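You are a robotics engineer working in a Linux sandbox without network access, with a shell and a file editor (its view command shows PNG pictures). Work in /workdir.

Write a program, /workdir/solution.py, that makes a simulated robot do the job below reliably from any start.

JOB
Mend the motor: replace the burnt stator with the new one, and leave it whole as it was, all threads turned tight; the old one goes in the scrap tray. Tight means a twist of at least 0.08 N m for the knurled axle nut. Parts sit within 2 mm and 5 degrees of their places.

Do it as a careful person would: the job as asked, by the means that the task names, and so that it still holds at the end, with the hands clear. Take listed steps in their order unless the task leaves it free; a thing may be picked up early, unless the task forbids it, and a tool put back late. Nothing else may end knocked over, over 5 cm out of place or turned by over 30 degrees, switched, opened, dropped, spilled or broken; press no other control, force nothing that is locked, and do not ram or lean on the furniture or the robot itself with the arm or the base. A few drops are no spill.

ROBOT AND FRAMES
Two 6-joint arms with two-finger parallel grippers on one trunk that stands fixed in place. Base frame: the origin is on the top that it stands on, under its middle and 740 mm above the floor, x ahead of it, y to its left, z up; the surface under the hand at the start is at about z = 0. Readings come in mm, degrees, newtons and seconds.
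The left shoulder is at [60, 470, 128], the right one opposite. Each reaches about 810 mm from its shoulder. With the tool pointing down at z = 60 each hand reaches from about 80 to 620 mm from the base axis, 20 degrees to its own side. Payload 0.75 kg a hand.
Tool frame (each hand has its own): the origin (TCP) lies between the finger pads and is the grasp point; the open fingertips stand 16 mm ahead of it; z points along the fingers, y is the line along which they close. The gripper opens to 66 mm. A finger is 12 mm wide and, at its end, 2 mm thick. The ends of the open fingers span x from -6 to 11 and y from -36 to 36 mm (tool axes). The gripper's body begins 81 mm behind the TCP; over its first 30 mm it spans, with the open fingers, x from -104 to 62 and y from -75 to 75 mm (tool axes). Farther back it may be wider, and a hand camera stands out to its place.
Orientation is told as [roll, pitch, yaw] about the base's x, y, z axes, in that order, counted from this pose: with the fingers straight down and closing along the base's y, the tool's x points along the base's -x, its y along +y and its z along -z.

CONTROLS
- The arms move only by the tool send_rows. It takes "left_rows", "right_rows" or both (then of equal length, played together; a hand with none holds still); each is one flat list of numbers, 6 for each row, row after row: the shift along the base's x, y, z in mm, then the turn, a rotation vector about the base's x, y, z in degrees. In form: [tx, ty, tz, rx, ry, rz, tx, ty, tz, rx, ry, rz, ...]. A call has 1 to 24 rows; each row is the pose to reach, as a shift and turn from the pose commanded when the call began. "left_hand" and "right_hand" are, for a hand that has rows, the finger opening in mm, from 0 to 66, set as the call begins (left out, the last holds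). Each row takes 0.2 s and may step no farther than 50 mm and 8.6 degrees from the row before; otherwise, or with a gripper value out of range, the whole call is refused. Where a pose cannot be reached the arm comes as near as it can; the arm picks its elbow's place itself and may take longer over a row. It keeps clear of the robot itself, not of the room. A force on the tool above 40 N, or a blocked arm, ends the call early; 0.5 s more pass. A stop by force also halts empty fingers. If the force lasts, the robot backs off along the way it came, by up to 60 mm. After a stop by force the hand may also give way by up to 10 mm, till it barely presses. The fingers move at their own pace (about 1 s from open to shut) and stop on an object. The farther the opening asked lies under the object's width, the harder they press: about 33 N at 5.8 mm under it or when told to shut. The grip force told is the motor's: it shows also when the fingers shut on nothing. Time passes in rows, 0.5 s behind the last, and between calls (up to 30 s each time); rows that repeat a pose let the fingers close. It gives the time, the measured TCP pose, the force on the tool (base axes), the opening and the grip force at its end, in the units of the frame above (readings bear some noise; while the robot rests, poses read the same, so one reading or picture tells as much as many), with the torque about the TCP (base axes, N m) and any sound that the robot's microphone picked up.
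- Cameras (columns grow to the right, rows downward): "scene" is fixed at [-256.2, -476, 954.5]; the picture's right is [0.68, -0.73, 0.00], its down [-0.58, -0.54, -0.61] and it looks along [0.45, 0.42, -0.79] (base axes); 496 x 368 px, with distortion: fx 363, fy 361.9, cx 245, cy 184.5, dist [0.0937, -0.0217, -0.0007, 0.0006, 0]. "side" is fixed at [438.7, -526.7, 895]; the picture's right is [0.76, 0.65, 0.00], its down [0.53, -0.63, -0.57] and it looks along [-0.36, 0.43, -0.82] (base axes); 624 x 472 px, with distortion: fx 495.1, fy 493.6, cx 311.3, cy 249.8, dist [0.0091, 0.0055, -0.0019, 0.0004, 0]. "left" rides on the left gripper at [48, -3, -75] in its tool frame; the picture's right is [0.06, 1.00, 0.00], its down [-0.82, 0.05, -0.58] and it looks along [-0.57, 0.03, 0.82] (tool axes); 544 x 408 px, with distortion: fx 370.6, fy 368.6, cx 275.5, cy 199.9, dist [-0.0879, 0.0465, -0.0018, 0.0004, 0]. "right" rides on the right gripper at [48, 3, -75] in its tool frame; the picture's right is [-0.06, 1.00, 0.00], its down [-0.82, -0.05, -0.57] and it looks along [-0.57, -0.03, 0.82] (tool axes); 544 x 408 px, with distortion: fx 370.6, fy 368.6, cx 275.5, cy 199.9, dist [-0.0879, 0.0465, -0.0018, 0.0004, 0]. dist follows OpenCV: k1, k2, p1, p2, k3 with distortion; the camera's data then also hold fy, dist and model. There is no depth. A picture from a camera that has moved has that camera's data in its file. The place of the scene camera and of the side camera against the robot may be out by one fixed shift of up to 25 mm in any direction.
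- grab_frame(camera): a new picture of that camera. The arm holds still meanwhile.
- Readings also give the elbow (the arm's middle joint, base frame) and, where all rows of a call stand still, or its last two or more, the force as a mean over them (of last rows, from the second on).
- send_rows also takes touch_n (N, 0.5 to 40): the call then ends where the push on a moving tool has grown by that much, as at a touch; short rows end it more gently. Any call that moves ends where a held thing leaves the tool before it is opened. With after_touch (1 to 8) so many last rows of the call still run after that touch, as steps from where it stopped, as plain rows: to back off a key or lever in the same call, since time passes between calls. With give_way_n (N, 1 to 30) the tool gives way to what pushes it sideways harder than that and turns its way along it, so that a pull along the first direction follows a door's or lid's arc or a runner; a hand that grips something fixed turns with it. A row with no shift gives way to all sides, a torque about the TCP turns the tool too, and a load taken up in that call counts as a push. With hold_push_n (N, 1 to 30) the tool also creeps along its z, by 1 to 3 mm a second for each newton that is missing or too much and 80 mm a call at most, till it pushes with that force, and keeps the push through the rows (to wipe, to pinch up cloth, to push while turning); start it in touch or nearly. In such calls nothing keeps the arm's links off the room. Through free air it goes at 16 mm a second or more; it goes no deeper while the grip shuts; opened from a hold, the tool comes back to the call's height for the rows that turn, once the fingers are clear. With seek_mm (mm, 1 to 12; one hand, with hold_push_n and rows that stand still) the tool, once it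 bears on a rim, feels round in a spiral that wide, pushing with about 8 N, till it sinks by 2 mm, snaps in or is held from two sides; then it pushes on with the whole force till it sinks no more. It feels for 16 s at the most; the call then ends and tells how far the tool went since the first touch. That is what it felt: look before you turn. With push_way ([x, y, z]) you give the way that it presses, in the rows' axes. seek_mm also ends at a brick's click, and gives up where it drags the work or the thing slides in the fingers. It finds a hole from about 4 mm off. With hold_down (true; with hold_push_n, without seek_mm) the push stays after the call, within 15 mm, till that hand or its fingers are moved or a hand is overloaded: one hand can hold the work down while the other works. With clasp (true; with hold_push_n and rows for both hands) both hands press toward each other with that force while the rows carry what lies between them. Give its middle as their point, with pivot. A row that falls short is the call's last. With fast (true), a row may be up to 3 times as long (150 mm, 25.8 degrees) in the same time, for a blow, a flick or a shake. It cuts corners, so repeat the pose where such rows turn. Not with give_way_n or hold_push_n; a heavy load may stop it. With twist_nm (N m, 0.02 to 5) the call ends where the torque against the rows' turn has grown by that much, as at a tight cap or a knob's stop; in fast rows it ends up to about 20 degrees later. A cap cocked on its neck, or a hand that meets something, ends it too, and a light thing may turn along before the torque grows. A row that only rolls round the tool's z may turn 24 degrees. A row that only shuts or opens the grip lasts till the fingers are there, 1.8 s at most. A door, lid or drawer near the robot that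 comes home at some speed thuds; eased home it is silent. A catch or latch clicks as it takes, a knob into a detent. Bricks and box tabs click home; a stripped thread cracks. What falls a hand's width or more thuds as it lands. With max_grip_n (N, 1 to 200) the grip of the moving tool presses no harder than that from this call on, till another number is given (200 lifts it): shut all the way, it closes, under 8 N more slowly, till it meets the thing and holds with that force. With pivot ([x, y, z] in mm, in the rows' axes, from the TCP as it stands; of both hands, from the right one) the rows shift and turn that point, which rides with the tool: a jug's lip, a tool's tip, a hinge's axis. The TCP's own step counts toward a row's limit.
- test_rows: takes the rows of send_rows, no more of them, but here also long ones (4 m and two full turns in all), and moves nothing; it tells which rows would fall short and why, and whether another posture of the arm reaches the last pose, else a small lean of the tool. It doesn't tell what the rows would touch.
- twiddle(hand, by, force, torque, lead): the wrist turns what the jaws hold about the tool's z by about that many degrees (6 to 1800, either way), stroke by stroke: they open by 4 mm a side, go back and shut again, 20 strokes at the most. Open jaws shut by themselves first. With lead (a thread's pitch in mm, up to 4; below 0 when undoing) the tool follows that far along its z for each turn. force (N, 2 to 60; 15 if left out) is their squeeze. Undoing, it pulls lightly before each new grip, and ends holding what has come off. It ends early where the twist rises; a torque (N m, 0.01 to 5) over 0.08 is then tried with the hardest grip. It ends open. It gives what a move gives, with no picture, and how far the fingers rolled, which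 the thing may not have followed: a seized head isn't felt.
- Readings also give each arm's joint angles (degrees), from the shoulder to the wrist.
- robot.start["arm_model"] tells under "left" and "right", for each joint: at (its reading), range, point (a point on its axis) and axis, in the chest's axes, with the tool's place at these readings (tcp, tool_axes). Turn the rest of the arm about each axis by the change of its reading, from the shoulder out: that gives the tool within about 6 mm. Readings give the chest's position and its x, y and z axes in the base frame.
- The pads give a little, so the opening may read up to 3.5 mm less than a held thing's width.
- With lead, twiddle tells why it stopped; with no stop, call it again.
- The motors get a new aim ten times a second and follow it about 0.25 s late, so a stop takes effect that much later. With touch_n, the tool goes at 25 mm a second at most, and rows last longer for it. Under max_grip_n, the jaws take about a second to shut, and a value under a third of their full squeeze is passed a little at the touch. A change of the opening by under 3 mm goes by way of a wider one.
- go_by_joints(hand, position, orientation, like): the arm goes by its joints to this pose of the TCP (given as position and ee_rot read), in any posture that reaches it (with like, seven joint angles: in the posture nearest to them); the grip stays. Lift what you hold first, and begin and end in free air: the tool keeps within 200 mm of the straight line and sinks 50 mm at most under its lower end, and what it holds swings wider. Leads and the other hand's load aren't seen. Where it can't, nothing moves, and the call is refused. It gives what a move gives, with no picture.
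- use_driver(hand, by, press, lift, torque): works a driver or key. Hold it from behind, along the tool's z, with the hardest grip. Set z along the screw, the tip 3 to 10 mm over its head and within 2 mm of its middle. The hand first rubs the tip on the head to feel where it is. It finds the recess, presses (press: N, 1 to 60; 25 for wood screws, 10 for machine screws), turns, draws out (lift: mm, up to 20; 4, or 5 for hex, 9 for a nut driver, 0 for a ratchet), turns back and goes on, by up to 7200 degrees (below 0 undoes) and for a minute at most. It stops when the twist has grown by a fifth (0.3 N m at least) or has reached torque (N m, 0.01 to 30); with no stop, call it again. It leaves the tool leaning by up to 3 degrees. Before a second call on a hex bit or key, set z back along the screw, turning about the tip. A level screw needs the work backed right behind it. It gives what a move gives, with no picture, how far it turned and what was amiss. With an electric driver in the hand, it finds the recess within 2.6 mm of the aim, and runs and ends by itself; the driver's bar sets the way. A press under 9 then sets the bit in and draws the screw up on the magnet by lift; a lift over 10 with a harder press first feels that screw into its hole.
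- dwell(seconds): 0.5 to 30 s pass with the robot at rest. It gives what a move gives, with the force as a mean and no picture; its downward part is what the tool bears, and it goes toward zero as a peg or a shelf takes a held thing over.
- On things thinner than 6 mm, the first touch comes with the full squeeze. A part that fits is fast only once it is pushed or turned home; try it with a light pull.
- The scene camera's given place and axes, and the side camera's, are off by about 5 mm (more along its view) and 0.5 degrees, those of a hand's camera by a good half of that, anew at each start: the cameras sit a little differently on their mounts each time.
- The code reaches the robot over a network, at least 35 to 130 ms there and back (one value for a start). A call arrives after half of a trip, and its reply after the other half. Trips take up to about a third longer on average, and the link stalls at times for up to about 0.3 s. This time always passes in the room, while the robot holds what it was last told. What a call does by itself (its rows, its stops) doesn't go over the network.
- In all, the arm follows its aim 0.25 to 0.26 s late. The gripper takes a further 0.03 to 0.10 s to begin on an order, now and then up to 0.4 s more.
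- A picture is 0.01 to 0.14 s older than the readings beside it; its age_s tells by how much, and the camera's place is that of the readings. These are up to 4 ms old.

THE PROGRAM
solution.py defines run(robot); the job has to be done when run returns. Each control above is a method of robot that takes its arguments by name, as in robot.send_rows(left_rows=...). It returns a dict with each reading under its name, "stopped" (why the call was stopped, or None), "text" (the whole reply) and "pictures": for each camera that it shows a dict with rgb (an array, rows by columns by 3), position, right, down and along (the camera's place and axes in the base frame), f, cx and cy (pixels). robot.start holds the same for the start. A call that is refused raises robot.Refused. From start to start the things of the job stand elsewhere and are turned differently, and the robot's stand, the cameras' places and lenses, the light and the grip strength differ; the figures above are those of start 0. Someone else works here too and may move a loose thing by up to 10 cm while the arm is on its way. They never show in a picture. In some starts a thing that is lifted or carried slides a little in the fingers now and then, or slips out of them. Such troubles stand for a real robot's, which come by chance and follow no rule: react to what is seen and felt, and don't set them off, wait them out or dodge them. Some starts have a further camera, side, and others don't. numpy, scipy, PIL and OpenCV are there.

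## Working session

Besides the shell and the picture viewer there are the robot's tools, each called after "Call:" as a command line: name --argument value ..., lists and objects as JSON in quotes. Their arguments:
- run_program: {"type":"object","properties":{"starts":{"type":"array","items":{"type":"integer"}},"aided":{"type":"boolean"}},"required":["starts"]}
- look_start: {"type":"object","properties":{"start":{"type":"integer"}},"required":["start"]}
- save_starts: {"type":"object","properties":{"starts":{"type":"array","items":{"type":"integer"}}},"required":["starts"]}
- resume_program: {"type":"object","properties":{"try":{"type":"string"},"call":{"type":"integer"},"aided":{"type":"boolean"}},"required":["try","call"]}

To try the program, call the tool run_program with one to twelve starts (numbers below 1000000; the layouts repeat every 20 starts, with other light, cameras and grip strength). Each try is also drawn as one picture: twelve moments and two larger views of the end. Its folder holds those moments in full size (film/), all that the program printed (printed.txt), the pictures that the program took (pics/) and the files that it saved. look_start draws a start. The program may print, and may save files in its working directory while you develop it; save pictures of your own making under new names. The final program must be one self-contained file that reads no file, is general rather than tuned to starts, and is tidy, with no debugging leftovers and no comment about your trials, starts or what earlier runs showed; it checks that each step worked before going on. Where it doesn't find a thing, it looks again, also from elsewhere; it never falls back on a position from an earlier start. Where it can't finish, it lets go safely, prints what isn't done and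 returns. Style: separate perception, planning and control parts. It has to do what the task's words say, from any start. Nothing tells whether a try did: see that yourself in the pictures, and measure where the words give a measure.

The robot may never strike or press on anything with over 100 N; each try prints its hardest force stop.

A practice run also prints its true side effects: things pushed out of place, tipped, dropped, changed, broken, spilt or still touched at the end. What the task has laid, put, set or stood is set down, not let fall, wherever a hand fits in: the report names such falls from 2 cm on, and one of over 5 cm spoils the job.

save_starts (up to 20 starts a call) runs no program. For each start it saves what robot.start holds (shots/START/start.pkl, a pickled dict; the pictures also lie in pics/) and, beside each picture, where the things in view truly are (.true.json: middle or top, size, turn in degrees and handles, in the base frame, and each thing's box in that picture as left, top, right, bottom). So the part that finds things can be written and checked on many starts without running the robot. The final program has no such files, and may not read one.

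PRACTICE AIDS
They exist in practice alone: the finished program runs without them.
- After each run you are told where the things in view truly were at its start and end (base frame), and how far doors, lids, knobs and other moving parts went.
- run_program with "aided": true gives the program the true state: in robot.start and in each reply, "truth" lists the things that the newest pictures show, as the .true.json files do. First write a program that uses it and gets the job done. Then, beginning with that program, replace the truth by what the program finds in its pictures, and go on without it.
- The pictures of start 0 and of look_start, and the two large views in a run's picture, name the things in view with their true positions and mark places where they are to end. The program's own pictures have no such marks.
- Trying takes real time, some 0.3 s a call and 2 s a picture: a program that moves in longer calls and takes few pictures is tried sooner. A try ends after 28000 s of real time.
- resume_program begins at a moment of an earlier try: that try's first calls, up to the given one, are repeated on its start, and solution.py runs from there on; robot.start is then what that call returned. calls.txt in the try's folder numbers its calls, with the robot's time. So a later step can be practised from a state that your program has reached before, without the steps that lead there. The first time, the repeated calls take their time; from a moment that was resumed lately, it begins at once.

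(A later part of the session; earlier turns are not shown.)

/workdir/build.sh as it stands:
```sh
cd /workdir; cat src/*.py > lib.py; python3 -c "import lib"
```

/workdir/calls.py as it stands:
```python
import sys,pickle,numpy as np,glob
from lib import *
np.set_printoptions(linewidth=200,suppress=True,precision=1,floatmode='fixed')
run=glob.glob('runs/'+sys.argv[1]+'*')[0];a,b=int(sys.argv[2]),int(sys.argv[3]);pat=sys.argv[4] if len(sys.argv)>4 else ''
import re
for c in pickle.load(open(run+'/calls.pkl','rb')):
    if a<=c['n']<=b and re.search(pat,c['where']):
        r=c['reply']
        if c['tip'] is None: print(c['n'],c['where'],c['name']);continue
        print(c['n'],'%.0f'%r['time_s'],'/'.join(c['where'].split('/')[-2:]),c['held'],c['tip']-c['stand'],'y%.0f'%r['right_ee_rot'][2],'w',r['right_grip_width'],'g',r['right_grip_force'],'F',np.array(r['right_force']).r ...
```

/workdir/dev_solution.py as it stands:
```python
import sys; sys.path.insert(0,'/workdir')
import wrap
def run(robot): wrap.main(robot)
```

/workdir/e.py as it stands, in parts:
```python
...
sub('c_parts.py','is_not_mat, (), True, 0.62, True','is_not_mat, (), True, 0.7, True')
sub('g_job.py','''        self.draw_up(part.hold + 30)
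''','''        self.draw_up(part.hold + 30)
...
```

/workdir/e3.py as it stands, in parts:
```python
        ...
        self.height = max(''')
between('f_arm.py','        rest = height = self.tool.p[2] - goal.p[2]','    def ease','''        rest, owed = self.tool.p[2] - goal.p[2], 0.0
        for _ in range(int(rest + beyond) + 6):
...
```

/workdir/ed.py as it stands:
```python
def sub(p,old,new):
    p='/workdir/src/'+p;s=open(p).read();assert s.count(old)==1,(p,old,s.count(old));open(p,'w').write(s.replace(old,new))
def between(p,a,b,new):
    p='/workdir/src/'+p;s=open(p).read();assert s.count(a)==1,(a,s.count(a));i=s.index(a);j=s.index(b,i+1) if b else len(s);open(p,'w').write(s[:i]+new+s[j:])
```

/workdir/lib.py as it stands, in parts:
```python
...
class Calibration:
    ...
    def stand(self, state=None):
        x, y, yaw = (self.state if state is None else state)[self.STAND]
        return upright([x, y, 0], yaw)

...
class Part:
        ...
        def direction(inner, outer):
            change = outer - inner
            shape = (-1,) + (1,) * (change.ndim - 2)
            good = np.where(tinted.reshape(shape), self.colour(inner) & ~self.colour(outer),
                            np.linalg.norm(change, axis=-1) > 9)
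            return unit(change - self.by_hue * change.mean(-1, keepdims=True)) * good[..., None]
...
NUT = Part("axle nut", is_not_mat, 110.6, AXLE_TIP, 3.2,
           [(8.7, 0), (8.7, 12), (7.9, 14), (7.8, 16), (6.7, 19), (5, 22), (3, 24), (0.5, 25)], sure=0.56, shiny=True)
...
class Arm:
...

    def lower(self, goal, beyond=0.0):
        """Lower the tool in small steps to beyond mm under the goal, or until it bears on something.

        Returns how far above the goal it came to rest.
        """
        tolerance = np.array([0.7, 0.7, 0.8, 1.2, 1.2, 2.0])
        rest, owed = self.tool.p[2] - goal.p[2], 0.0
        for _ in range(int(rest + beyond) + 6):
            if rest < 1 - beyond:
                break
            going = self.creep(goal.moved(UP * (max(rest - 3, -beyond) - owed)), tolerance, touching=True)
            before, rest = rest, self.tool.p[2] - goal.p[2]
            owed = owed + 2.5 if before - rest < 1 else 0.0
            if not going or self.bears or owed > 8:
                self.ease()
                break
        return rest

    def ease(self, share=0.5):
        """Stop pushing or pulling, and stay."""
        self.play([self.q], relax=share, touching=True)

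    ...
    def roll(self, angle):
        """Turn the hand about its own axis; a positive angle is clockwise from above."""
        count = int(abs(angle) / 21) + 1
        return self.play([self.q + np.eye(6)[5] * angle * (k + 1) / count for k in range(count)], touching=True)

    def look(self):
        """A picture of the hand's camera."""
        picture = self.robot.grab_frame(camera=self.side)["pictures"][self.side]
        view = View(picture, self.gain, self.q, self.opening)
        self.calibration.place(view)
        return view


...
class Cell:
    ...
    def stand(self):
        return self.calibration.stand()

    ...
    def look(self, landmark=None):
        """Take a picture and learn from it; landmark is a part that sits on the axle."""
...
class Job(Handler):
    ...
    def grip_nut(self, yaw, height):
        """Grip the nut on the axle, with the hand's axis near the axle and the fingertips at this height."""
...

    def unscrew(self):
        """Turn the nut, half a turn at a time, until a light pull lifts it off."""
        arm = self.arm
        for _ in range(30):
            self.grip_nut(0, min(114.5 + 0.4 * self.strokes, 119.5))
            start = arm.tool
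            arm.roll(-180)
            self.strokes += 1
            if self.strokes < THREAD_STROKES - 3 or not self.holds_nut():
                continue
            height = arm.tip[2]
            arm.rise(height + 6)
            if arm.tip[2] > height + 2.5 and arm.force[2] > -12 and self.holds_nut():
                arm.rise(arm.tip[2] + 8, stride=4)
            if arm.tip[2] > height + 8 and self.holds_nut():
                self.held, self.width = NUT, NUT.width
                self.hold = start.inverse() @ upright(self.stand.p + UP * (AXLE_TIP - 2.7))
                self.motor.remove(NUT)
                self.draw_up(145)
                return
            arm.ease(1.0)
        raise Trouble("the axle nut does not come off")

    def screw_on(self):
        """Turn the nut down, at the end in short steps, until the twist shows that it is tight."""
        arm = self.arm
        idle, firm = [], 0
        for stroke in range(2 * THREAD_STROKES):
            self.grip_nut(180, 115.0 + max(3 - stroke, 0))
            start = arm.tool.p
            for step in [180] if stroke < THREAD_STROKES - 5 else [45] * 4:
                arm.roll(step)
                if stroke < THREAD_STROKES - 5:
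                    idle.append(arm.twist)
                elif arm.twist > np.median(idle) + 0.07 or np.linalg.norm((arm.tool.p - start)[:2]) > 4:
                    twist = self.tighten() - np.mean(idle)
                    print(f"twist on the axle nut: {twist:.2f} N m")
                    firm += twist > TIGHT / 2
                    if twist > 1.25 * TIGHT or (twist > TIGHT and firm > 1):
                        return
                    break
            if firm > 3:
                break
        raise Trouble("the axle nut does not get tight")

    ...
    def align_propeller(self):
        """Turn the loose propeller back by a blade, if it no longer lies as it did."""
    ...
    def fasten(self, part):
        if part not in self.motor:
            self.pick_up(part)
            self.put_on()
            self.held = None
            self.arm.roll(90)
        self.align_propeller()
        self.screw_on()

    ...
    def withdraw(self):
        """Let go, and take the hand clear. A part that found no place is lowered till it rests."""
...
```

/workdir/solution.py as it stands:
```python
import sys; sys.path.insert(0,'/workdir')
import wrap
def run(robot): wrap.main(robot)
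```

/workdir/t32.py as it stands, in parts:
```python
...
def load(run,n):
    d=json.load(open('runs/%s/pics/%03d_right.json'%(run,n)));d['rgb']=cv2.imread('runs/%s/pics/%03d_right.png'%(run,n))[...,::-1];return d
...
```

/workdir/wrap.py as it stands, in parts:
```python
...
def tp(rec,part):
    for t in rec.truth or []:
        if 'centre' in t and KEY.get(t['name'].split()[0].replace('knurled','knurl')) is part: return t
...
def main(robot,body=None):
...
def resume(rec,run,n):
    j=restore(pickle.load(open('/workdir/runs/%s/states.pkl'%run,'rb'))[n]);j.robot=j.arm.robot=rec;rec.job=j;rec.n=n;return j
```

```bash
cd /workdir && cp lib.py solution.py; grep "^put_on" runs/043_start114/steps.txt | tail -1 | cut -c1-100; N=$(grep "^put_on" runs/043_start114/steps.txt | tail -1 | sed 's/.* n\([0-9]*\) .*/\1/'); python3 calls.py 043_start114 $((N-10)) $((N+45)) | cut -c1-110
```

```text
put_on  n487 t566 hold [ 0.6 -0.1 20.1] lean 2.5 err [ 0.1 -0.2 -0.1] tilt [0.2 2. ] w 16.3
477 put_on/look/look grab_frame
478 559 move/move axle n [  0.9  -0.4 134.6] y89 w 16.3 g 32.7 F [ 4 22  5] T 0.02 
479 put_on/look/look grab_frame
480 560 glide/move axle n [ -0.5  -0.8 126.6] y89 w 16.3 g 33.2 F [ 6 23  4] T -0.03 
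481 561 settle/creep axle n [ -1.1  -1.8 126.1] y89 w 16.3 g 33.5 F [ 0  0 -3] T 0.02 
482 562 settle/creep axle n [  0.2  -1.6 127.1] y89 w 16.3 g 32.9 F [ -4 -13  -7] T -0.02 
483 563 lower/creep axle n [  0.4  -1.1 123.4] y89 w 16.3 g 33.0 F [ 4 14  4] T 0.0 
484 563 lower/creep axle n [  0.2  -1.7 120.2] y89 w 16.3 g 33.6 F [ 4 18  9] T 0.07 
485 564 lower/creep axle n [  0.1  -1.8 120.2] y89 w 16.3 g 33.2 F [ 3 13 11] T 0.04 
486 565 lower/creep axle n [  0.1  -1.7 120.0] y89 w 16.3 g 33.3 F [ 3 15 13] T 0.02 
487 566 lower/ease axle n [  0.1  -1.7 120.1] y89 w 16.3 g 33.5 F [ -3 -16  -9] T 0.02 
488 567 roll  [ -1.6   1.0 120.0] y-1 w 16.5 g 32.6 F [-1 -9 -3] T 0.03 
489 569 align_propeller/grip  [ -1.6   1.8 124.2] y-1 w 46.2 g 0.0 F [-1 -6 -2] T 0.0 
490 571 rise/move  [ -1.6   1.8 151.0] y-1 w 46.2 g 0.1 F [ -5 -21  -6] T 0.0 
491 574 move/move  [  0.4 -48.7 154.0] y89 w 46.2 g 0.1 F [ 4 18  4] T -0.01 
492 align_propeller/look/look grab_frame
493 577 grip_nut/grip  [  0.2 -49.2 154.0] y89 w 28.4 g 0.1 F [-2 -5 -4] T -0.02 
494 578 move/move  [  1.2  -2.1 165.7] y89 w 28.4 g 0.1 F [ -4 -19  -7] T 0.02 
495 579 move/move  [  1.1  -1.2 136.5] y89 w 28.4 g 0.1 F [2 8 5] T 0.0 
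496 screw_on/grip_nut/look/look grab_frame
497 580 glide/move  [  0.8  -1.7 126.7] y89 w 28.4 g 0.0 F [ 4 22  4] T 0.01 
498 581 glide/move  [  1.0  -1.3 122.0] y89 w 28.4 g 0.1 F [ 4 19  4] T 0.04 
499 583 grip_nut/roll  [  3.1  -0.2 121.9] y178 w 28.4 g 0.0 F [-1 -4 -6] T 0.01 
500 584 settle/creep  [  2.2  -0.4 117.1] y179 w 28.4 g 0.0 F [ 4 16  4] T 0.04 
501 584 settle/creep  [  1.7  -0.1 117.0] y179 w 28.4 g 0.0 F [1 5 0] T 0.04 
502 586 grip_nut/grip  [  1.0   0.2 117.6] y179 w 16.8 g 32.6 F [-1 -8 -1] T -0.03 
503 589 screw_on/roll  [  0.0   1.7 117.2] y-1 w 16.8 g 32.7 F [ 0 -9 -5] T -0.05 
504 590 grip_nut/grip  [ -2.0   0.7 119.3] y-1 w 28.4 g 0.1 F [ -3 -13  -5] T -0.03 
505 593 grip_nut/roll  [  4.2  -0.9 118.9] y178 w 28.4 g 0.0 F [ 2 13  4] T -0.01 
506 594 settle/creep  [  1.2  -0.3 117.1] y179 w 28.4 g 0.1 F [ 3 14  5] T 0.04 
507 595 grip_nut/grip  [  0.8   0.3 116.8] y179 w 16.5 g 32.8 F [ -2 -12  -7] T -0.01 
508 598 screw_on/roll  [  0.1   1.7 116.2] y-2 w 16.5 g 33.1 F [ 1 -7 -6] T 0.05 
509 600 grip_nut/grip  [ -2.6   0.9 117.5] y-2 w 28.5 g 0.0 F [ -2 -13  -6] T -0.02 
510 602 grip_nut/roll  [  3.6  -0.3 117.8] y178 w 28.5 g 0.1 F [2 9 2] T -0.03 
511 603 settle/creep  [  1.5   0.2 118.0] y179 w 28.5 g 0.0 F [1 2 0] T -0.03 
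512 604 settle/creep  [  1.2   0.2 118.0] y179 w 28.5 g 0.1 F [0 4 0] T 0.04 
513 605 settle/creep  [  1.2   0.2 117.9] y179 w 28.5 g 0.0 F [2 8 4] T 0.06 
514 606 grip_nut/grip  [  1.0   0.6 117.9] y179 w 16.5 g 32.5 F [1 1 0] T 0.04 
515 609 screw_on/roll  [ -0.0   1.8 117.7] y-1 w 16.5 g 32.9 F [ 1 -8 -2] T 0.01 
516 611 grip_nut/grip  [ -2.2   1.1 118.8] y-1 w 28.7 g 0.1 F [-1 -9 -5] T -0.08 
517 613 grip_nut/roll  [  4.1   0.5 118.9] y178 w 28.7 g 0.1 F [ 2 12  4] T 0.02 
518 614 settle/creep  [  0.6   0.9 117.1] y179 w 28.7 g 0.0 F [1 8 2] T -0.02 
519 615 settle/creep  [  1.1   0.1 114.9] y179 w 28.7 g 0.0 F [ 2 12  4] T -0.02 
520 617 grip_nut/grip  [  1.2   0.2 114.4] y179 w 16.4 g 33.2 F [ -3 -13  -6] T -0.01 
521 620 screw_on/roll  [ -0.2   1.7 114.1] y-1 w 16.4 g 33.3 F [ 2 -3 -2] T 0.04 
522 621 grip_nut/grip  [ -2.2   1.1 114.1] y-1 w 28.7 g 0.1 F [ -1 -10  -5] T -0.04 
523 624 grip_nut/roll  [  3.8   0.5 116.4] y178 w 28.7 g 0.0 F [ -3 -13  -5] T -0.01 
524 624 settle/creep  [  1.5   0.3 115.4] y179 w 28.7 g 0.0 F [ 3 12  4] T 0.01 
525 626 grip_nut/grip  [  1.2   0.4 115.3] y179 w 16.4 g 33.1 F [ -3 -14  -6] T 0.04 
526 629 screw_on/roll  [ -0.1   1.8 114.9] y-1 w 16.4 g 33.0 F [ 0 -6 -3] T 0.01 
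527 630 grip_nut/grip  [ -2.0   0.7 115.5] y-1 w 28.5 g 0.2 F [ -3 -11  -5] T -0.04 
528 633 grip_nut/roll  [  4.9  -0.2 115.8] y179 w 28.5 g 0.0 F [-1 -2 -1] T -0.02 
529 634 settle/creep  [  2.7  -0.1 116.0] y179 w 28.5 g 0.0 F [ 0  0 -2] T 0.05 
530 635 settle/creep  [  0.4   0.2 115.9] y179 w 28.5 g 0.0 F [-2 -7 -3] T -0.06 
531 637 grip_nut/grip  [  0.2   0.3 116.6] y179 w 16.4 g 32.9 F [-1 -4  0] T -0.01 
532 640 screw_on/roll  [  0.9   1.7 116.3] y-1 w 16.4 g 32.7 F [3 1 0] T 0.03 
```

```bash
cd /workdir && python3 - <<'E'
from ed import *
sub('f_arm.py','''    def lower(self, goal, beyond=0.0):
        """Lower the tool in small steps to beyond mm under the goal, or until it bears on something.
''','''    def lower(self, goal, beyond=0.0, ease=0.5):
        """Lower the tool in small steps to beyond mm under the goal, or until it bears on something.
''')
sub('f_arm.py','''                self.ease()
''','''                self.ease(ease)
''')
sub('f_arm.py','''    def ease(self, share=0.5):
        """Stop pushing or pulling, and stay."""''','''    def ease(self, share):
        """Stop pushing or pulling, and give up a share of the joints' slack in that direction."""''')
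sub('g_job.py','''            self.grip_nut(180, 115.0 + max(3 - stroke, 0))
''','''            self.grip_nut(180, 115.0 + max(3 - stroke, 0))
            if stroke < 2:
                self.press_nut()
''')
sub('g_job.py','''            self.held = None
            self.arm.roll(90)
''','''            self.held = None
            self.press_nut()
            self.arm.roll(90)
''')
sub('g_job.py','''    def unscrew(self):''','''    def press_nut(self):
        """Bear down lightly on the gripped nut, which could ride off the axle until its thread has caught."""
        self.arm.lower(self.arm.tool, beyond=6, ease=0)

    def unscrew(self):''')
E
sh build.sh
cat > nut_exp.py <<'E'
import sys; sys.path.insert(0,'/workdir')
import wrap as W,numpy as np,json
from lib import *
def body(rec):
    run,n=json.load(open('/workdir/nut_exp.json'))
    j=W.resume(rec,run,n);arm=j.arm;arm.fell_short=False;j.width=NUT.width;j.ground.once_bare=j.ground.bare.copy()
    def say(tag):
        arm.look();t=W.tp(rec,NUT);print(tag,'n',rec.n,'tip',(arm.tip-j.stand.p).round(1),'F',arm.force,'T',arm.twist,t['centre'],t['yaw'],t['tilt'])
    j.held=None;j.press_nut();say('press');arm.roll(90);say('roll');j.align_propeller()
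    for stroke in range(2):
        j.grip_nut(180,118-stroke);say('grip');j.press_nut();say('press');arm.roll(180);say('roll')
    j.screw_on();j.withdraw()
def run(robot): W.main(robot,body)
E
cp nut_exp.py solution.py; echo '["043_start114",487]' > nut_exp.json
```

```text
(no output)
```

Call:
resume_program --try "043_start114" --call 487 --aided true

```text
start 114: the program ran to its end; ended at 758 s after 155 calls; force stops 0; side effects: none; picture: runs/044_start114/film.png
truly, at the start (base frame, mm): new stator middle [197.0, -117.0, 10.0], turned -111.0 degrees; purple motor bell middle [158.0, 30.0, 80.0], turned -90.0 degrees; long white propeller middle [158.0, 30.0, 98.0], turned -90.0 degrees; red thrust bearing middle [158.0, 30.0, 107.0], turned -90.0 degrees; knurled axle nut middle [158.0, 30.0, 124.0], turned -90.0 degrees; scrap tray top [140.0, -248.0, 4.0], turned -94.0 degrees; duct tape middle [533.0, 460.0, 24.0], turned -60.0 degrees; ruler middle [563.0, -380.0, 2.0], turned -84.0 degrees; scrap tray middle [140.0, -248.0, 12.0], turned -94.0 degrees
truly, at the end (base frame, mm): new stator middle [158.0, 30.0, 76.0], turned -111.0 degrees; purple motor bell middle [158.0, 30.0, 80.0], turned -15.0 degrees; long white propeller middle [158.0, 30.0, 98.0], turned -90.0 degrees; red thrust bearing middle [158.0, 30.0, 107.0], turned -90.0 degrees; knurled axle nut middle [158.0, 30.0, 124.0], turned -28.0 degrees; burnt stator middle [138.0, -249.0, 14.0], turned -45.0 degrees; scrap tray top [139.0, -249.0, 4.0], turned -94.0 degrees; duct tape middle [533.0, 460.0, 24.0], turned -60.0 degrees; leaflet middle [419.0, 30.0, 133.0], turned -102.0 degrees; scrap tray middle [139.0, -249.0, 12.0], turned -94.0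 degrees
press n 491 tip [ -0.1  -1.3 120.1] F [-0.9 -5.   0.3] T 0.0 [158.0, 30.0, 128.0] -13.0 0
roll n 493 tip [ -1.6   0.9 119.9] F [-0.2 -3.7  3.8] T 0.01 [158.0, 30.0, 128.0] -103.0 0
grip n 507 tip [  1.8  -1.1 116.6] F [-0.7 -3.4 -0.6] T 0.03 [158.0, 30.0, 128.0] -103.0 0
press n 510 tip [  1.8  -1.1 116.5] F [0.6 8.3 4.9] T -0.05 [158.0, 30.0, 128.0] -103.0 0
roll n 512 tip [ -1.1   0.3 116.1] F [ -1.  -13.2  -2.4] T 0.02 [158.0, 30.0, 128.0] 78.0 0
grip n 518 tip [  1.3  -1.2 116.2] F [ -2.2 -14.9  -0.7] T -0.02 [158.0, 30.0, 128.0] 78.0 0
press n 522 tip [  1.2  -1.1 116. ] F [ 2.2  7.5 13.1] T 0.04 [158.0, 30.0, 128.0] 78.0 0
roll n 524 tip [ -0.7   0.3 115.5] F [ 0.8 -6.8 -0.9] T 0.02 [158.0, 30.0, 127.0] -103.0 0
twist on the axle nut: 0.01 N m
twist on the axle nut: 0.01 N m
twist on the axle nut: 0.18 N m
nut {'centre': [158.0, 30.0, 124.0], 'yaw': -28.0, 'tilt': 0}
END n642 t758 pics 11 cpu 3
```

```bash
cd /workdir && cp lib.py solution.py && cat > t53.py <<'E'
import pickle,glob,numpy as np
np.set_printoptions(linewidth=200,suppress=True,precision=1)
A=[]
for run in sorted(glob.glob('runs/02[689]*')+glob.glob('runs/03[45]*')+glob.glob('runs/043*')):
    if not glob.glob(run+'/calls.pkl'): continue
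    C=[c for c in pickle.load(open(run+'/calls.pkl','rb')) if c['name']=='send_rows'];row=[]
    for a,b in zip(C,C[1:]):
        if b['where'].endswith('grip') and b['args'].get('right_hand')==0:
            d=np.array(b['reply']['right_position'])-a['reply']['right_position'];row.append(d[2]);A.append((b['where'],d[2],run[5:],b['n']))
    if row and max(np.abs(row))>1.5: print(run[5:].ljust(12),np.percentile(row,[0,10,50,90,100]))
import collections
for w in set(a[0] for a in A):
    x=[a[1] for a in A if a[0]==w];print(w,len(x),np.percentile(x,[0,1,50,99,100]))
E
python3 t53.py
```

```text
026_start60  [-0.8 -0.5 -0.1  0.5  1.9]
026_start62  [-0.8 -0.4  0.   0.5  1.6]
026_start65  [-1.8 -0.4  0.   0.4  1.5]
026_start66  [-1.8 -0.7  0.   0.2  1.7]
026_start69  [-1.6 -0.8  0.   0.6  1.4]
026_start76  [-1.6 -1.  -0.1  0.2  0.3]
028_start78  [-0.7 -0.4  0.   0.3  1.7]
028_start81  [-1.6 -0.6 -0.1  0.1  0.7]
028_start82  [-1.9 -0.7 -0.1  0.5  1.3]
029_start84  [-2.2 -1.3 -0.3  0.1  0.1]
029_start85  [-1.6 -0.9  0.   0.2  0.4]
029_start88  [-1.9 -0.6  0.   0.5  1.1]
029_start93  [-1.8 -0.6  0.   0.2  0.4]
034_start2   [-1.9 -0.8 -0.1  0.6  1.3]
034_start5   [-1.6 -0.7 -0.1  0.2  0.8]
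034_start9   [-4.4 -1.2 -0.1  0.   0.1]
035_start3   [-2.1 -0.5  0.   0.2  1. ]
screw_on/tighten/grip_nut/grip 52 [-1.1 -1.   0.   1.3  1.5]
pick_up/close_on/grip 176 [-1.8 -1.3 -0.2  0.1  0.4]
take_off/close_on/grip 164 [-2.1 -1.6 -0.2  1.3  1.7]
recover/stand_up/tip_over/shift/close_on/grip 27 [-4.4 -3.5 -0.4  0.4  0.5]
unscrew/grip_nut/grip 588 [-2.2 -1.8  0.   1.1  1.6]
recover/stand_up/shift/close_on/grip 10 [-1.  -1.  -0.2  0.   0. ]
screw_on/grip_nut/grip 348 [-1.6 -1.   0.   1.1  1.9]
```

```bash
cd /workdir && cp lib.py solution.py && cp lib.py bak/lib_10.py
```

```text
(no output)
```

Call:
run_program --starts '[124,125,126,127,128,129,130,131,132,133,134,135]'

```text
start 124: the program ran to its end; ended at 770 s after 602 calls; force stops 0; side effects: none; picture: runs/045_start124/film.png
truly, at the start (base frame, mm): new stator middle [197.0, -103.0, 10.0], turned 152.0 degrees; purple motor bell middle [158.0, 30.0, 80.0], turned -90.0 degrees; long white propeller middle [158.0, 30.0, 98.0], turned -90.0 degrees; red thrust bearing middle [158.0, 30.0, 107.0], turned -90.0 degrees; knurled axle nut middle [158.0, 30.0, 124.0], turned -90.0 degrees; burnt stator middle [158.0, 30.0, 76.0], turned -90.0 degrees; scrap tray top [179.0, -254.0, 4.0], turned -80.0 degrees; duct tape middle [533.0, 460.0, 24.0], turned -60.0 degrees; scrap tray middle [179.0, -254.0, 12.0], turned -80.0 degrees; ruler middle [563.0, -380.0, 2.0], turned -84.0 degrees; leaflet middle [387.0, 87.0, 133.0], turned -96.0 degrees
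truly, at the end (base frame, mm): new stator middle [158.0, 30.0, 76.0], turned -134.0 degrees; purple motor bell middle [158.0, 30.0, 80.0], turned -90.0 degrees; long white propeller middle [158.0, 30.0, 98.0], turned -90.0 degrees; red thrust bearing middle [158.0, 30.0, 107.0], turned -90.0 degrees; knurled axle nut middle [158.0, 30.0, 124.0], turned -9.0 degrees; burnt stator middle [179.0, -256.0, 14.0], turned -135.0 degrees; scrap tray top [179.0, -254.0, 4.0], turned -80.0 degrees; duct tape middle [533.0, 460.0, 24.0], turned -60.0 degrees; leaflet middle [387.0, 87.0, 133.0], turned -96.0 degrees; scrap tray middle [179.0, -254.0, 12.0], turned -80.0 degrees
twist on the axle nut: 0.20 N m

start 125: the program ran to its end; ended at 723 s after 591 calls; force stops 0; side effects: none; picture: runs/045_start125/film.png
truly, at the start (base frame, mm): new stator middle [40.0, -192.0, 10.0], turned -11.0 degrees; purple motor bell middle [158.0, 30.0, 80.0], turned -90.0 degrees; long white propeller middle [158.0, 30.0, 98.0], turned -90.0 degrees; red thrust bearing middle [158.0, 30.0, 107.0], turned -90.0 degrees; knurled axle nut middle [158.0, 30.0, 124.0], turned -90.0 degrees; burnt stator middle [158.0, 30.0, 76.0], turned -90.0 degrees; scrap tray top [188.0, -180.0, 4.0], turned -15.0 degrees; duct tape middle [533.0, 460.0, 24.0], turned -60.0 degrees; scrap tray middle [188.0, -180.0, 12.0], turned -15.0 degrees
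truly, at the end (base frame, mm): new stator middle [158.0, 30.0, 76.0], turned -11.0 degrees; purple motor bell middle [158.0, 30.0, 80.0], turned -90.0 degrees; long white propeller middle [158.0, 30.0, 98.0], turned -90.0 degrees; red thrust bearing middle [158.0, 30.0, 107.0], turned -90.0 degrees; knurled axle nut middle [158.0, 30.0, 124.0], turned -14.0 degrees; burnt stator middle [188.0, -181.0, 14.0], turned -91.0 degrees; scrap tray top [188.0, -179.0, 4.0], turned -16.0 degrees; scrap tray middle [188.0, -179.0, 12.0], turned -16.0 degrees; leaflet middle [474.0, 34.0, 133.0], turned -83.0 degrees; duct tape middle [533.0, 460.0, 24.0], turned -60.0 degrees
twist on the axle nut: 0.03 N m
twist on the axle nut: 0.15 N m

start 126: the program ran to its end; ended at 756 s after 587 calls; force stops 0; side effects: none; picture: runs/045_start126/film.png
truly, at the start (base frame, mm): new stator middle [171.0, -188.0, 10.0], turned 124.0 degrees; purple motor bell middle [158.0, -20.0, 80.0], turned -90.0 degrees; long white propeller middle [158.0, -20.0, 98.0], turned -90.0 degrees; red thrust bearing middle [158.0, -20.0, 107.0], turned -90.0 degrees; knurled axle nut middle [158.0, -20.0, 124.0], turned -90.0 degrees; scrap tray top [183.0, -320.0, 4.0], turned -92.0 degrees; duct tape middle [533.0, 410.0, 24.0], turned -60.0 degrees; scrap tray middle [183.0, -320.0, 12.0], turned -92.0 degrees; ruler middle [563.0, -430.0, 2.0], turned -84.0 degrees
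truly, at the end (base frame, mm): new stator middle [158.0, -20.0, 76.0], turned 124.0 degrees; purple motor bell middle [158.0, -20.0, 80.0], turned 165.0 degrees; long white propeller middle [158.0, -20.0, 98.0], turned -90.0 degrees; red thrust bearing middle [158.0, -20.0, 107.0], turned -91.0 degrees; knurled axle nut middle [158.0, -20.0, 124.0], turned -13.0 degrees; scrap tray top [183.0, -320.0, 4.0], turned -92.0 degrees; leaflet middle [395.0, -4.0, 133.0], turned -87.0 degrees; scrap tray middle [183.0, -320.0, 12.0], turned -92.0 degrees; duct tape middle [533.0, 410.0, 24.0], turned -60.0 degrees
twist on the axle nut: 0.03 N m
twist on the axle nut: 0.02 N m
twist on the axle nut: 0.19 N m

start 127: the program ran to its end; ended at 706 s after 570 calls; force stops 0; side effects: none; picture: runs/045_start127/film.png
truly, at the start (base frame, mm): new stator middle [173.0, -133.0, 10.0], turned -32.0 degrees; purple motor bell middle [158.0, -20.0, 80.0], turned -90.0 degrees; long white propeller middle [158.0, -20.0, 98.0], turned -90.0 degrees; knurled axle nut middle [158.0, -20.0, 124.0], turned -90.0 degrees; scrap tray top [145.0, -246.0, 4.0], turned -44.0 degrees; duct tape middle [533.0, 410.0, 24.0], turned -60.0 degrees; scrap tray middle [145.0, -246.0, 12.0], turned -44.0 degrees; leaflet middle [385.0, -28.0, 133.0], turned -83.0 degrees; ruler middle [563.0, -430.0, 2.0], turned -84.0 degrees
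truly, at the end (base frame, mm): new stator middle [158.0, -20.0, 76.0], turned 103.0 degrees; purple motor bell middle [158.0, -19.0, 80.0], turned -90.0 degrees; long white propeller middle [158.0, -20.0, 98.0], turned -90.0 degrees; red thrust bearing middle [158.0, -20.0, 107.0], turned -90.0 degrees; knurled axle nut middle [158.0, -20.0, 124.0], turned -32.0 degrees; burnt stator middle [145.0, -249.0, 14.0], turned -91.0 degrees; scrap tray top [146.0, -246.0, 4.0], turned -44.0 degrees; leaflet middle [385.0, -28.0, 133.0], turned -83.0 degrees; scrap tray middle [146.0, -246.0, 12.0], turned -44.0 degrees; duct tape middle [533.0, 410.0, 24.0], turned -60.0 degrees
twist on the axle nut: 0.14 N m

start 128: the program ran to its end; ended at 734 s after 595 calls; force stops 0; side effects: none; picture: runs/045_start128/film.png
truly, at the start (base frame, mm): new stator middle [127.0, -93.0, 10.0], turned -7.0 degrees; purple motor bell middle [158.0, 30.0, 80.0], turned -90.0 degrees; long white propeller middle [158.0, 30.0, 98.0], turned -90.0 degrees; red thrust bearing middle [158.0, 30.0, 107.0], turned -90.0 degrees; knurled axle nut middle [158.0, 30.0, 124.0], turned -90.0 degrees; scrap tray top [143.0, -330.0, 4.0], turned -68.0 degrees; duct tape middle [533.0, 460.0, 24.0], turned -60.0 degrees; ruler middle [563.0, -380.0, 2.0], turned -84.0 degrees; scrap tray middle [143.0, -330.0, 12.0], turned -68.0 degrees
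truly, at the end (base frame, mm): new stator middle [158.0, 30.0, 76.0], turned 113.0 degrees; purple motor bell middle [158.0, 30.0, 80.0], turned -91.0 degrees; long white propeller middle [158.0, 30.0, 98.0], turned -90.0 degrees; red thrust bearing middle [158.0, 30.0, 107.0], turned -90.0 degrees; knurled axle nut middle [158.0, 30.0, 124.0], turned -13.0 degrees; burnt stator middle [142.0, -332.0, 14.0], turned -121.0 degrees; scrap tray top [143.0, -330.0, 4.0], turned -68.0 degrees; duct tape middle [533.0, 460.0, 24.0], turned -60.0 degrees; leaflet middle [388.0, 44.0, 133.0], turned -103.0 degrees; scrap tray middle [143.0, -330.0, 12.0], turned -68.0 degrees
twist on the axle nut: 0.04 N m
twist on the axle nut: 0.19 N m

start 129: the program ran to its end; ended at 852 s after 685 calls; force stops 0; side effects: none; picture: runs/045_start129/film.png
truly, at the start (base frame, mm): new stator middle [219.0, -99.0, 10.0], turned 89.0 degrees; purple motor bell middle [158.0, 30.0, 80.0], turned -90.0 degrees; long white propeller middle [158.0, 30.0, 98.0], turned -90.0 degrees; red thrust bearing middle [158.0, 30.0, 107.0], turned -90.0 degrees; knurled axle nut middle [158.0, 30.0, 124.0], turned -90.0 degrees; scrap tray top [132.0, -189.0, 4.0], turned -177.0 degrees; leaflet middle [377.0, -69.0, 133.0], turned -81.0 degrees; duct tape middle [533.0, 460.0, 24.0], turned -60.0 degrees; scrap tray middle [132.0, -189.0, 12.0], turned -177.0 degrees; ruler middle [563.0, -380.0, 2.0], turned -84.0 degrees
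truly, at the end (base frame, mm): new stator middle [158.0, 30.0, 76.0], turned -5.0 degrees; purple motor bell middle [158.0, 30.0, 80.0], turned -87.0 degrees; long white propeller middle [158.0, 30.0, 98.0], turned -91.0 degrees; red thrust bearing middle [158.0, 30.0, 107.0], turned -90.0 degrees; knurled axle nut middle [158.0, 30.0, 124.0], turned -34.0 degrees; burnt stator middle [131.0, -189.0, 14.0], turned -90.0 degrees; scrap tray top [132.0, -189.0, 4.0], turned -177.0 degrees; leaflet middle [377.0, -69.0, 133.0], turned -81.0 degrees; scrap tray middle [132.0, -189.0, 12.0], turned -177.0 degrees; duct tape middle [533.0, 460.0, 24.0], turned -60.0 degrees
twist on the axle nut: 0.06 N m
twist on the axle nut: 0.08 N m
twist on the axle nut: 0.07 N m
twist on the axle nut: 0.10 N m

start 130: the program ran to its end; ended at 792 s after 613 calls; force stops 0; side effects: none; picture: runs/045_start130/film.png
truly, at the start (base frame, mm): new stator middle [277.0, 11.0, 10.0], turned 103.0 degrees; purple motor bell middle [158.0, 30.0, 80.0], turned -90.0 degrees; long white propeller middle [158.0, 30.0, 98.0], turned -90.0 degrees; red thrust bearing middle [158.0, 30.0, 107.0], turned -90.0 degrees; knurled axle nut middle [158.0, 30.0, 124.0], turned -90.0 degrees; scrap tray top [195.0, -176.0, 4.0], turned -98.0 degrees; leaflet middle [430.0, 83.0, 133.0], turned -91.0 degrees; scrap tray middle [195.0, -176.0, 12.0], turned -98.0 degrees
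truly, at the end (base frame, mm): new stator middle [158.0, 30.0, 76.0], turned 103.0 degrees; purple motor bell middle [158.0, 30.0, 80.0], turned -74.0 degrees; long white propeller middle [158.0, 30.0, 98.0], turned -90.0 degrees; red thrust bearing middle [158.0, 30.0, 107.0], turned -89.0 degrees; knurled axle nut middle [158.0, 30.0, 124.0], turned -13.0 degrees; burnt stator middle [196.0, -177.0, 14.0], turned -49.0 degrees; scrap tray top [195.0, -175.0, 4.0], turned -98.0 degrees; scrap tray middle [195.0, -175.0, 12.0], turned -98.0 degrees; leaflet middle [430.0, 83.0, 133.0], turned -91.0 degrees; duct tape middle [533.0, 460.0, 24.0], turned -60.0 degrees
the bell is not in the fingers
twist on the axle nut: 0.04 N m
twist on the axle nut: 0.21 N m

start 131: the program ran to its end; ended at 755 s after 609 calls; force stops 1, the hardest at 49 N; side effects: none; picture: runs/045_start131/film.png
truly, at the start (base frame, mm): new stator middle [195.0, -160.0, 10.0], turned -29.0 degrees; purple motor bell middle [108.0, -20.0, 80.0], turned -90.0 degrees; long white propeller middle [108.0, -20.0, 98.0], turned -90.0 degrees; red thrust bearing middle [108.0, -20.0, 107.0], turned -90.0 degrees; knurled axle nut middle [108.0, -20.0, 124.0], turned -90.0 degrees; scrap tray top [73.0, -202.0, 4.0], turned 26.0 degrees; duct tape middle [483.0, 410.0, 24.0], turned -60.0 degrees; ruler middle [513.0, -430.0, 2.0], turned -84.0 degrees
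truly, at the end (base frame, mm): new stator middle [108.0, -20.0, 76.0], turned -14.0 degrees; purple motor bell middle [108.0, -19.0, 80.0], turned -81.0 degrees; long white propeller middle [108.0, -20.0, 98.0], turned -90.0 degrees; red thrust bearing middle [108.0, -20.0, 107.0], turned -105.0 degrees; knurled axle nut middle [108.0, -20.0, 124.0], turned -14.0 degrees; burnt stator middle [74.0, -201.0, 14.0], turned -91.0 degrees; scrap tray top [73.0, -202.0, 4.0], turned 26.0 degrees; scrap tray middle [73.0, -202.0, 12.0], turned 26.0 degrees; duct tape middle [483.0, 410.0, 24.0], turned -60.0 degrees; leaflet middle [416.0, -23.0, 133.0], turned -82.0 degrees
the bell is not in the fingers
twist on the axle nut: 0.15 N m

start 132: the program ran to its end; ended at 751 s after 616 calls; force stops 0; side effects: none; picture: runs/045_start132/film.png
truly, at the start (base frame, mm): new stator middle [87.0, -179.0, 10.0], turned 132.0 degrees; purple motor bell middle [158.0, 30.0, 80.0], turned -90.0 degrees; long white propeller middle [158.0, 30.0, 98.0], turned -90.0 degrees; red thrust bearing middle [158.0, 30.0, 107.0], turned -90.0 degrees; knurled axle nut middle [158.0, 30.0, 124.0], turned -90.0 degrees; scrap tray top [223.0, -194.0, 4.0], turned 72.0 degrees; duct tape middle [533.0, 460.0, 24.0], turned -60.0 degrees; ruler middle [563.0, -380.0, 2.0], turned -84.0 degrees; leaflet middle [408.0, 115.0, 133.0], turned -92.0 degrees; scrap tray middle [223.0, -194.0, 12.0], turned 72.0 degrees
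truly, at the end (base frame, mm): new stator middle [158.0, 30.0, 76.0], turned 115.0 degrees; purple motor bell middle [158.0, 30.0, 80.0], turned -86.0 degrees; long white propeller middle [158.0, 30.0, 98.0], turned -91.0 degrees; red thrust bearing middle [158.0, 30.0, 107.0], turned -90.0 degrees; knurled axle nut middle [158.0, 30.0, 124.0], turned -29.0 degrees; burnt stator middle [222.0, -191.0, 14.0], turned -60.0 degrees; scrap tray top [224.0, -192.0, 4.0], turned 72.0 degrees; scrap tray middle [224.0, -192.0, 12.0], turned 72.0 degrees; duct tape middle [533.0, 460.0, 24.0], turned -60.0 degrees; leaflet middle [408.0, 115.0, 133.0], turned -92.0 degrees
twist on the axle nut: 0.17 N m

start 133: the program ran to its end; ended at 753 s after 584 calls; force stops 0; side effects: none; picture: runs/045_start133/film.png
truly, at the start (base frame, mm): new stator middle [113.0, -200.0, 10.0], turned -174.0 degrees; purple motor bell middle [158.0, 30.0, 80.0], turned -90.0 degrees; long white propeller middle [158.0, 30.0, 98.0], turned -90.0 degrees; red thrust bearing middle [158.0, 30.0, 107.0], turned -90.0 degrees; knurled axle nut middle [158.0, 30.0, 124.0], turned -90.0 degrees; scrap tray top [225.0, -221.0, 4.0], turned 174.0 degrees; scrap tray middle [225.0, -221.0, 12.0], turned 174.0 degrees; duct tape middle [533.0, 460.0, 24.0], turned -60.0 degrees; ruler middle [563.0, -380.0, 2.0], turned -84.0 degrees
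truly, at the end (base frame, mm): new stator middle [158.0, 30.0, 76.0], turned -174.0 degrees; purple motor bell middle [158.0, 30.0, 80.0], turned -91.0 degrees; long white propeller middle [158.0, 30.0, 98.0], turned 90.0 degrees; red thrust bearing middle [158.0, 30.0, 107.0], turned -90.0 degrees; knurled axle nut middle [158.0, 30.0, 124.0], turned -32.0 degrees; burnt stator middle [226.0, -221.0, 14.0], turned -90.0 degrees; scrap tray top [226.0, -221.0, 4.0], turned 174.0 degrees; scrap tray middle [226.0, -221.0, 12.0], turned 174.0 degrees; leaflet middle [445.0, 66.0, 133.0], turned -85.0 degrees; duct tape middle [533.0, 460.0, 24.0], turned -60.0 degrees
twist on the axle nut: 0.14 N m

start 134: the program ran to its end; ended at 757 s after 636 calls; force stops 0; side effects: none; picture: runs/045_start134/film.png
truly, at the start (base frame, mm): new stator middle [197.0, -117.0, 10.0], turned -111.0 degrees; purple motor bell middle [158.0, 30.0, 80.0], turned -90.0 degrees; long white propeller middle [158.0, 30.0, 98.0], turned -90.0 degrees; red thrust bearing middle [158.0, 30.0, 107.0], turned -90.0 degrees; knurled axle nut middle [158.0, 30.0, 124.0], turned -90.0 degrees; scrap tray top [140.0, -248.0, 4.0], turned -94.0 degrees; scrap tray middle [140.0, -248.0, 12.0], turned -94.0 degrees; duct tape middle [533.0, 460.0, 24.0], turned -60.0 degrees; leaflet middle [419.0, 30.0, 133.0], turned -102.0 degrees; ruler middle [563.0, -380.0, 2.0], turned -84.0 degrees
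truly, at the end (base frame, mm): new stator middle [158.0, 30.0, 76.0], turned -111.0 degrees; purple motor bell middle [158.0, 30.0, 80.0], turned -15.0 degrees; long white propeller middle [158.0, 30.0, 98.0], turned -91.0 degrees; red thrust bearing middle [158.0, 30.0, 107.0], turned -90.0 degrees; knurled axle nut middle [158.0, 30.0, 124.0], turned -13.0 degrees; burnt stator middle [143.0, -247.0, 14.0], turned -45.0 degrees; scrap tray top [140.0, -248.0, 4.0], turned -94.0 degrees; leaflet middle [419.0, 30.0, 133.0], turned -102.0 degrees; scrap tray middle [140.0, -248.0, 12.0], turned -94.0 degrees; duct tape middle [533.0, 460.0, 24.0], turned -60.0 degrees
twist on the axle nut: 0.02 N m
twist on the axle nut: 0.02 N m
twist on the axle nut: 0.22 N m

start 135: the program ran to its end; ended at 731 s after 602 calls; force stops 0; side effects: none; picture: runs/045_start135/film.png
truly, at the start (base frame, mm): new stator middle [112.0, -179.0, 10.0], turned -162.0 degrees; purple motor bell middle [158.0, 30.0, 80.0], turned -90.0 degrees; long white propeller middle [158.0, 30.0, 98.0], turned -90.0 degrees; red thrust bearing middle [158.0, 30.0, 107.0], turned -90.0 degrees; knurled axle nut middle [158.0, 30.0, 124.0], turned -90.0 degrees; scrap tray top [237.0, -193.0, 4.0], turned -34.0 degrees; duct tape middle [533.0, 460.0, 24.0], turned -60.0 degrees; ruler middle [563.0, -380.0, 2.0], turned -84.0 degrees; scrap tray middle [237.0, -193.0, 12.0], turned -34.0 degrees; leaflet middle [391.0, 122.0, 133.0], turned -105.0 degrees
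truly, at the end (base frame, mm): new stator middle [158.0, 30.0, 76.0], turned -177.0 degrees; purple motor bell middle [158.0, 30.0, 80.0], turned -91.0 degrees; long white propeller middle [158.0, 30.0, 98.0], turned -91.0 degrees; red thrust bearing middle [158.0, 30.0, 107.0], turned -63.0 degrees; knurled axle nut middle [158.0, 30.0, 124.0], turned -14.0 degrees; burnt stator middle [236.0, -195.0, 14.0], turned -105.0 degrees; scrap tray top [237.0, -193.0, 4.0], turned -34.0 degrees; scrap tray middle [237.0, -193.0, 12.0], turned -34.0 degrees; leaflet middle [391.0, 122.0, 133.0], turned -105.0 degrees; duct tape middle [533.0, 460.0, 24.0], turned -60.0 degrees
twist on the axle nut: 0.01 N m
twist on the axle nut: 0.19 N m
```

```bash
cd /workdir && python3 - <<'E'
import cv2,glob,numpy as np
a=cv2.imread('runs/045_start126/film.png')[600:]
f=sorted(glob.glob('runs/045_start126/film/*'))
b=[cv2.imread(x) for x in (f[7],f[-1])];b=np.hstack([cv2.resize(x,(640,int(640*x.shape[0]/x.shape[1]))) for x in b])
cv2.imwrite('v/a.png',np.vstack([a,b]))
E
tail -8 runs/045_start129/calls.txt | tr '\n' ';'; cp dev_solution.py solution.py
```

```text
678 843.2 s send_rows;679 843.9 s send_rows;680 844.7 s send_rows;681 845.6 s send_rows;682 846.4 s send_rows;683 847.9 s send_rows;684 850.3 s send_rows;685 852.1 s send_rows;
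```

View /workdir/v/a.png

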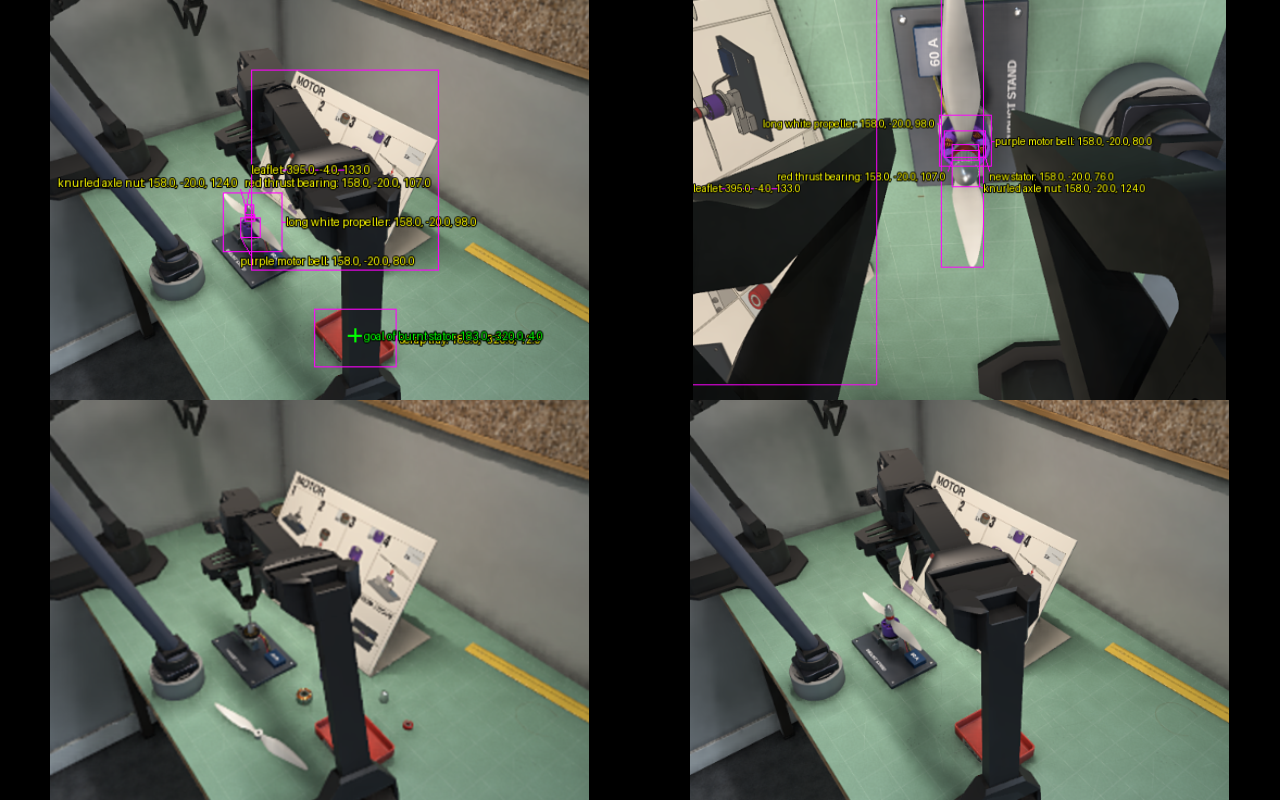

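Call:
run_program --starts '[129]' --aided true

```text
start 129: the program ran to its end; ended at 801 s after 654 calls; force stops 0; side effects: none; picture: runs/046_start129/film.png
truly, at the start (base frame, mm): new stator middle [219.0, -99.0, 10.0], turned 89.0 degrees; purple motor bell middle [158.0, 30.0, 80.0], turned -90.0 degrees; long white propeller middle [158.0, 30.0, 98.0], turned -90.0 degrees; red thrust bearing middle [158.0, 30.0, 107.0], turned -90.0 degrees; knurled axle nut middle [158.0, 30.0, 124.0], turned -90.0 degrees; scrap tray top [132.0, -189.0, 4.0], turned -177.0 degrees; leaflet middle [377.0, -69.0, 133.0], turned -81.0 degrees; duct tape middle [533.0, 460.0, 24.0], turned -60.0 degrees; scrap tray middle [132.0, -189.0, 12.0], turned -177.0 degrees; ruler middle [563.0, -380.0, 2.0], turned -84.0 degrees
truly, at the end (base frame, mm): new stator middle [158.0, 30.0, 76.0], turned -1.0 degrees; purple motor bell middle [158.0, 30.0, 80.0], turned -89.0 degrees; long white propeller middle [158.0, 30.0, 98.0], turned -90.0 degrees; red thrust bearing middle [158.0, 30.0, 107.0], turned -89.0 degrees; knurled axle nut middle [158.0, 30.0, 124.0], turned 146.0 degrees; burnt stator middle [131.0, -189.0, 14.0], turned -90.0 degrees; scrap tray top [132.0, -189.0, 4.0], turned -177.0 degrees; leaflet middle [377.0, -69.0, 133.0], turned -81.0 degrees; scrap tray middle [132.0, -189.0, 12.0], turned -177.0 degrees; duct tape middle [533.0, 460.0, 24.0], turned -60.0 degrees
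twist on the axle nut: 0.08 N m
twist on the axle nut: 0.08 N m
twist on the axle nut: 0.08 N m
nut {'centre': [158.0, 30.0, 124.0], 'yaw': 146.0, 'tilt': 0}
END n654 t801 pics 77 cpu 27
```

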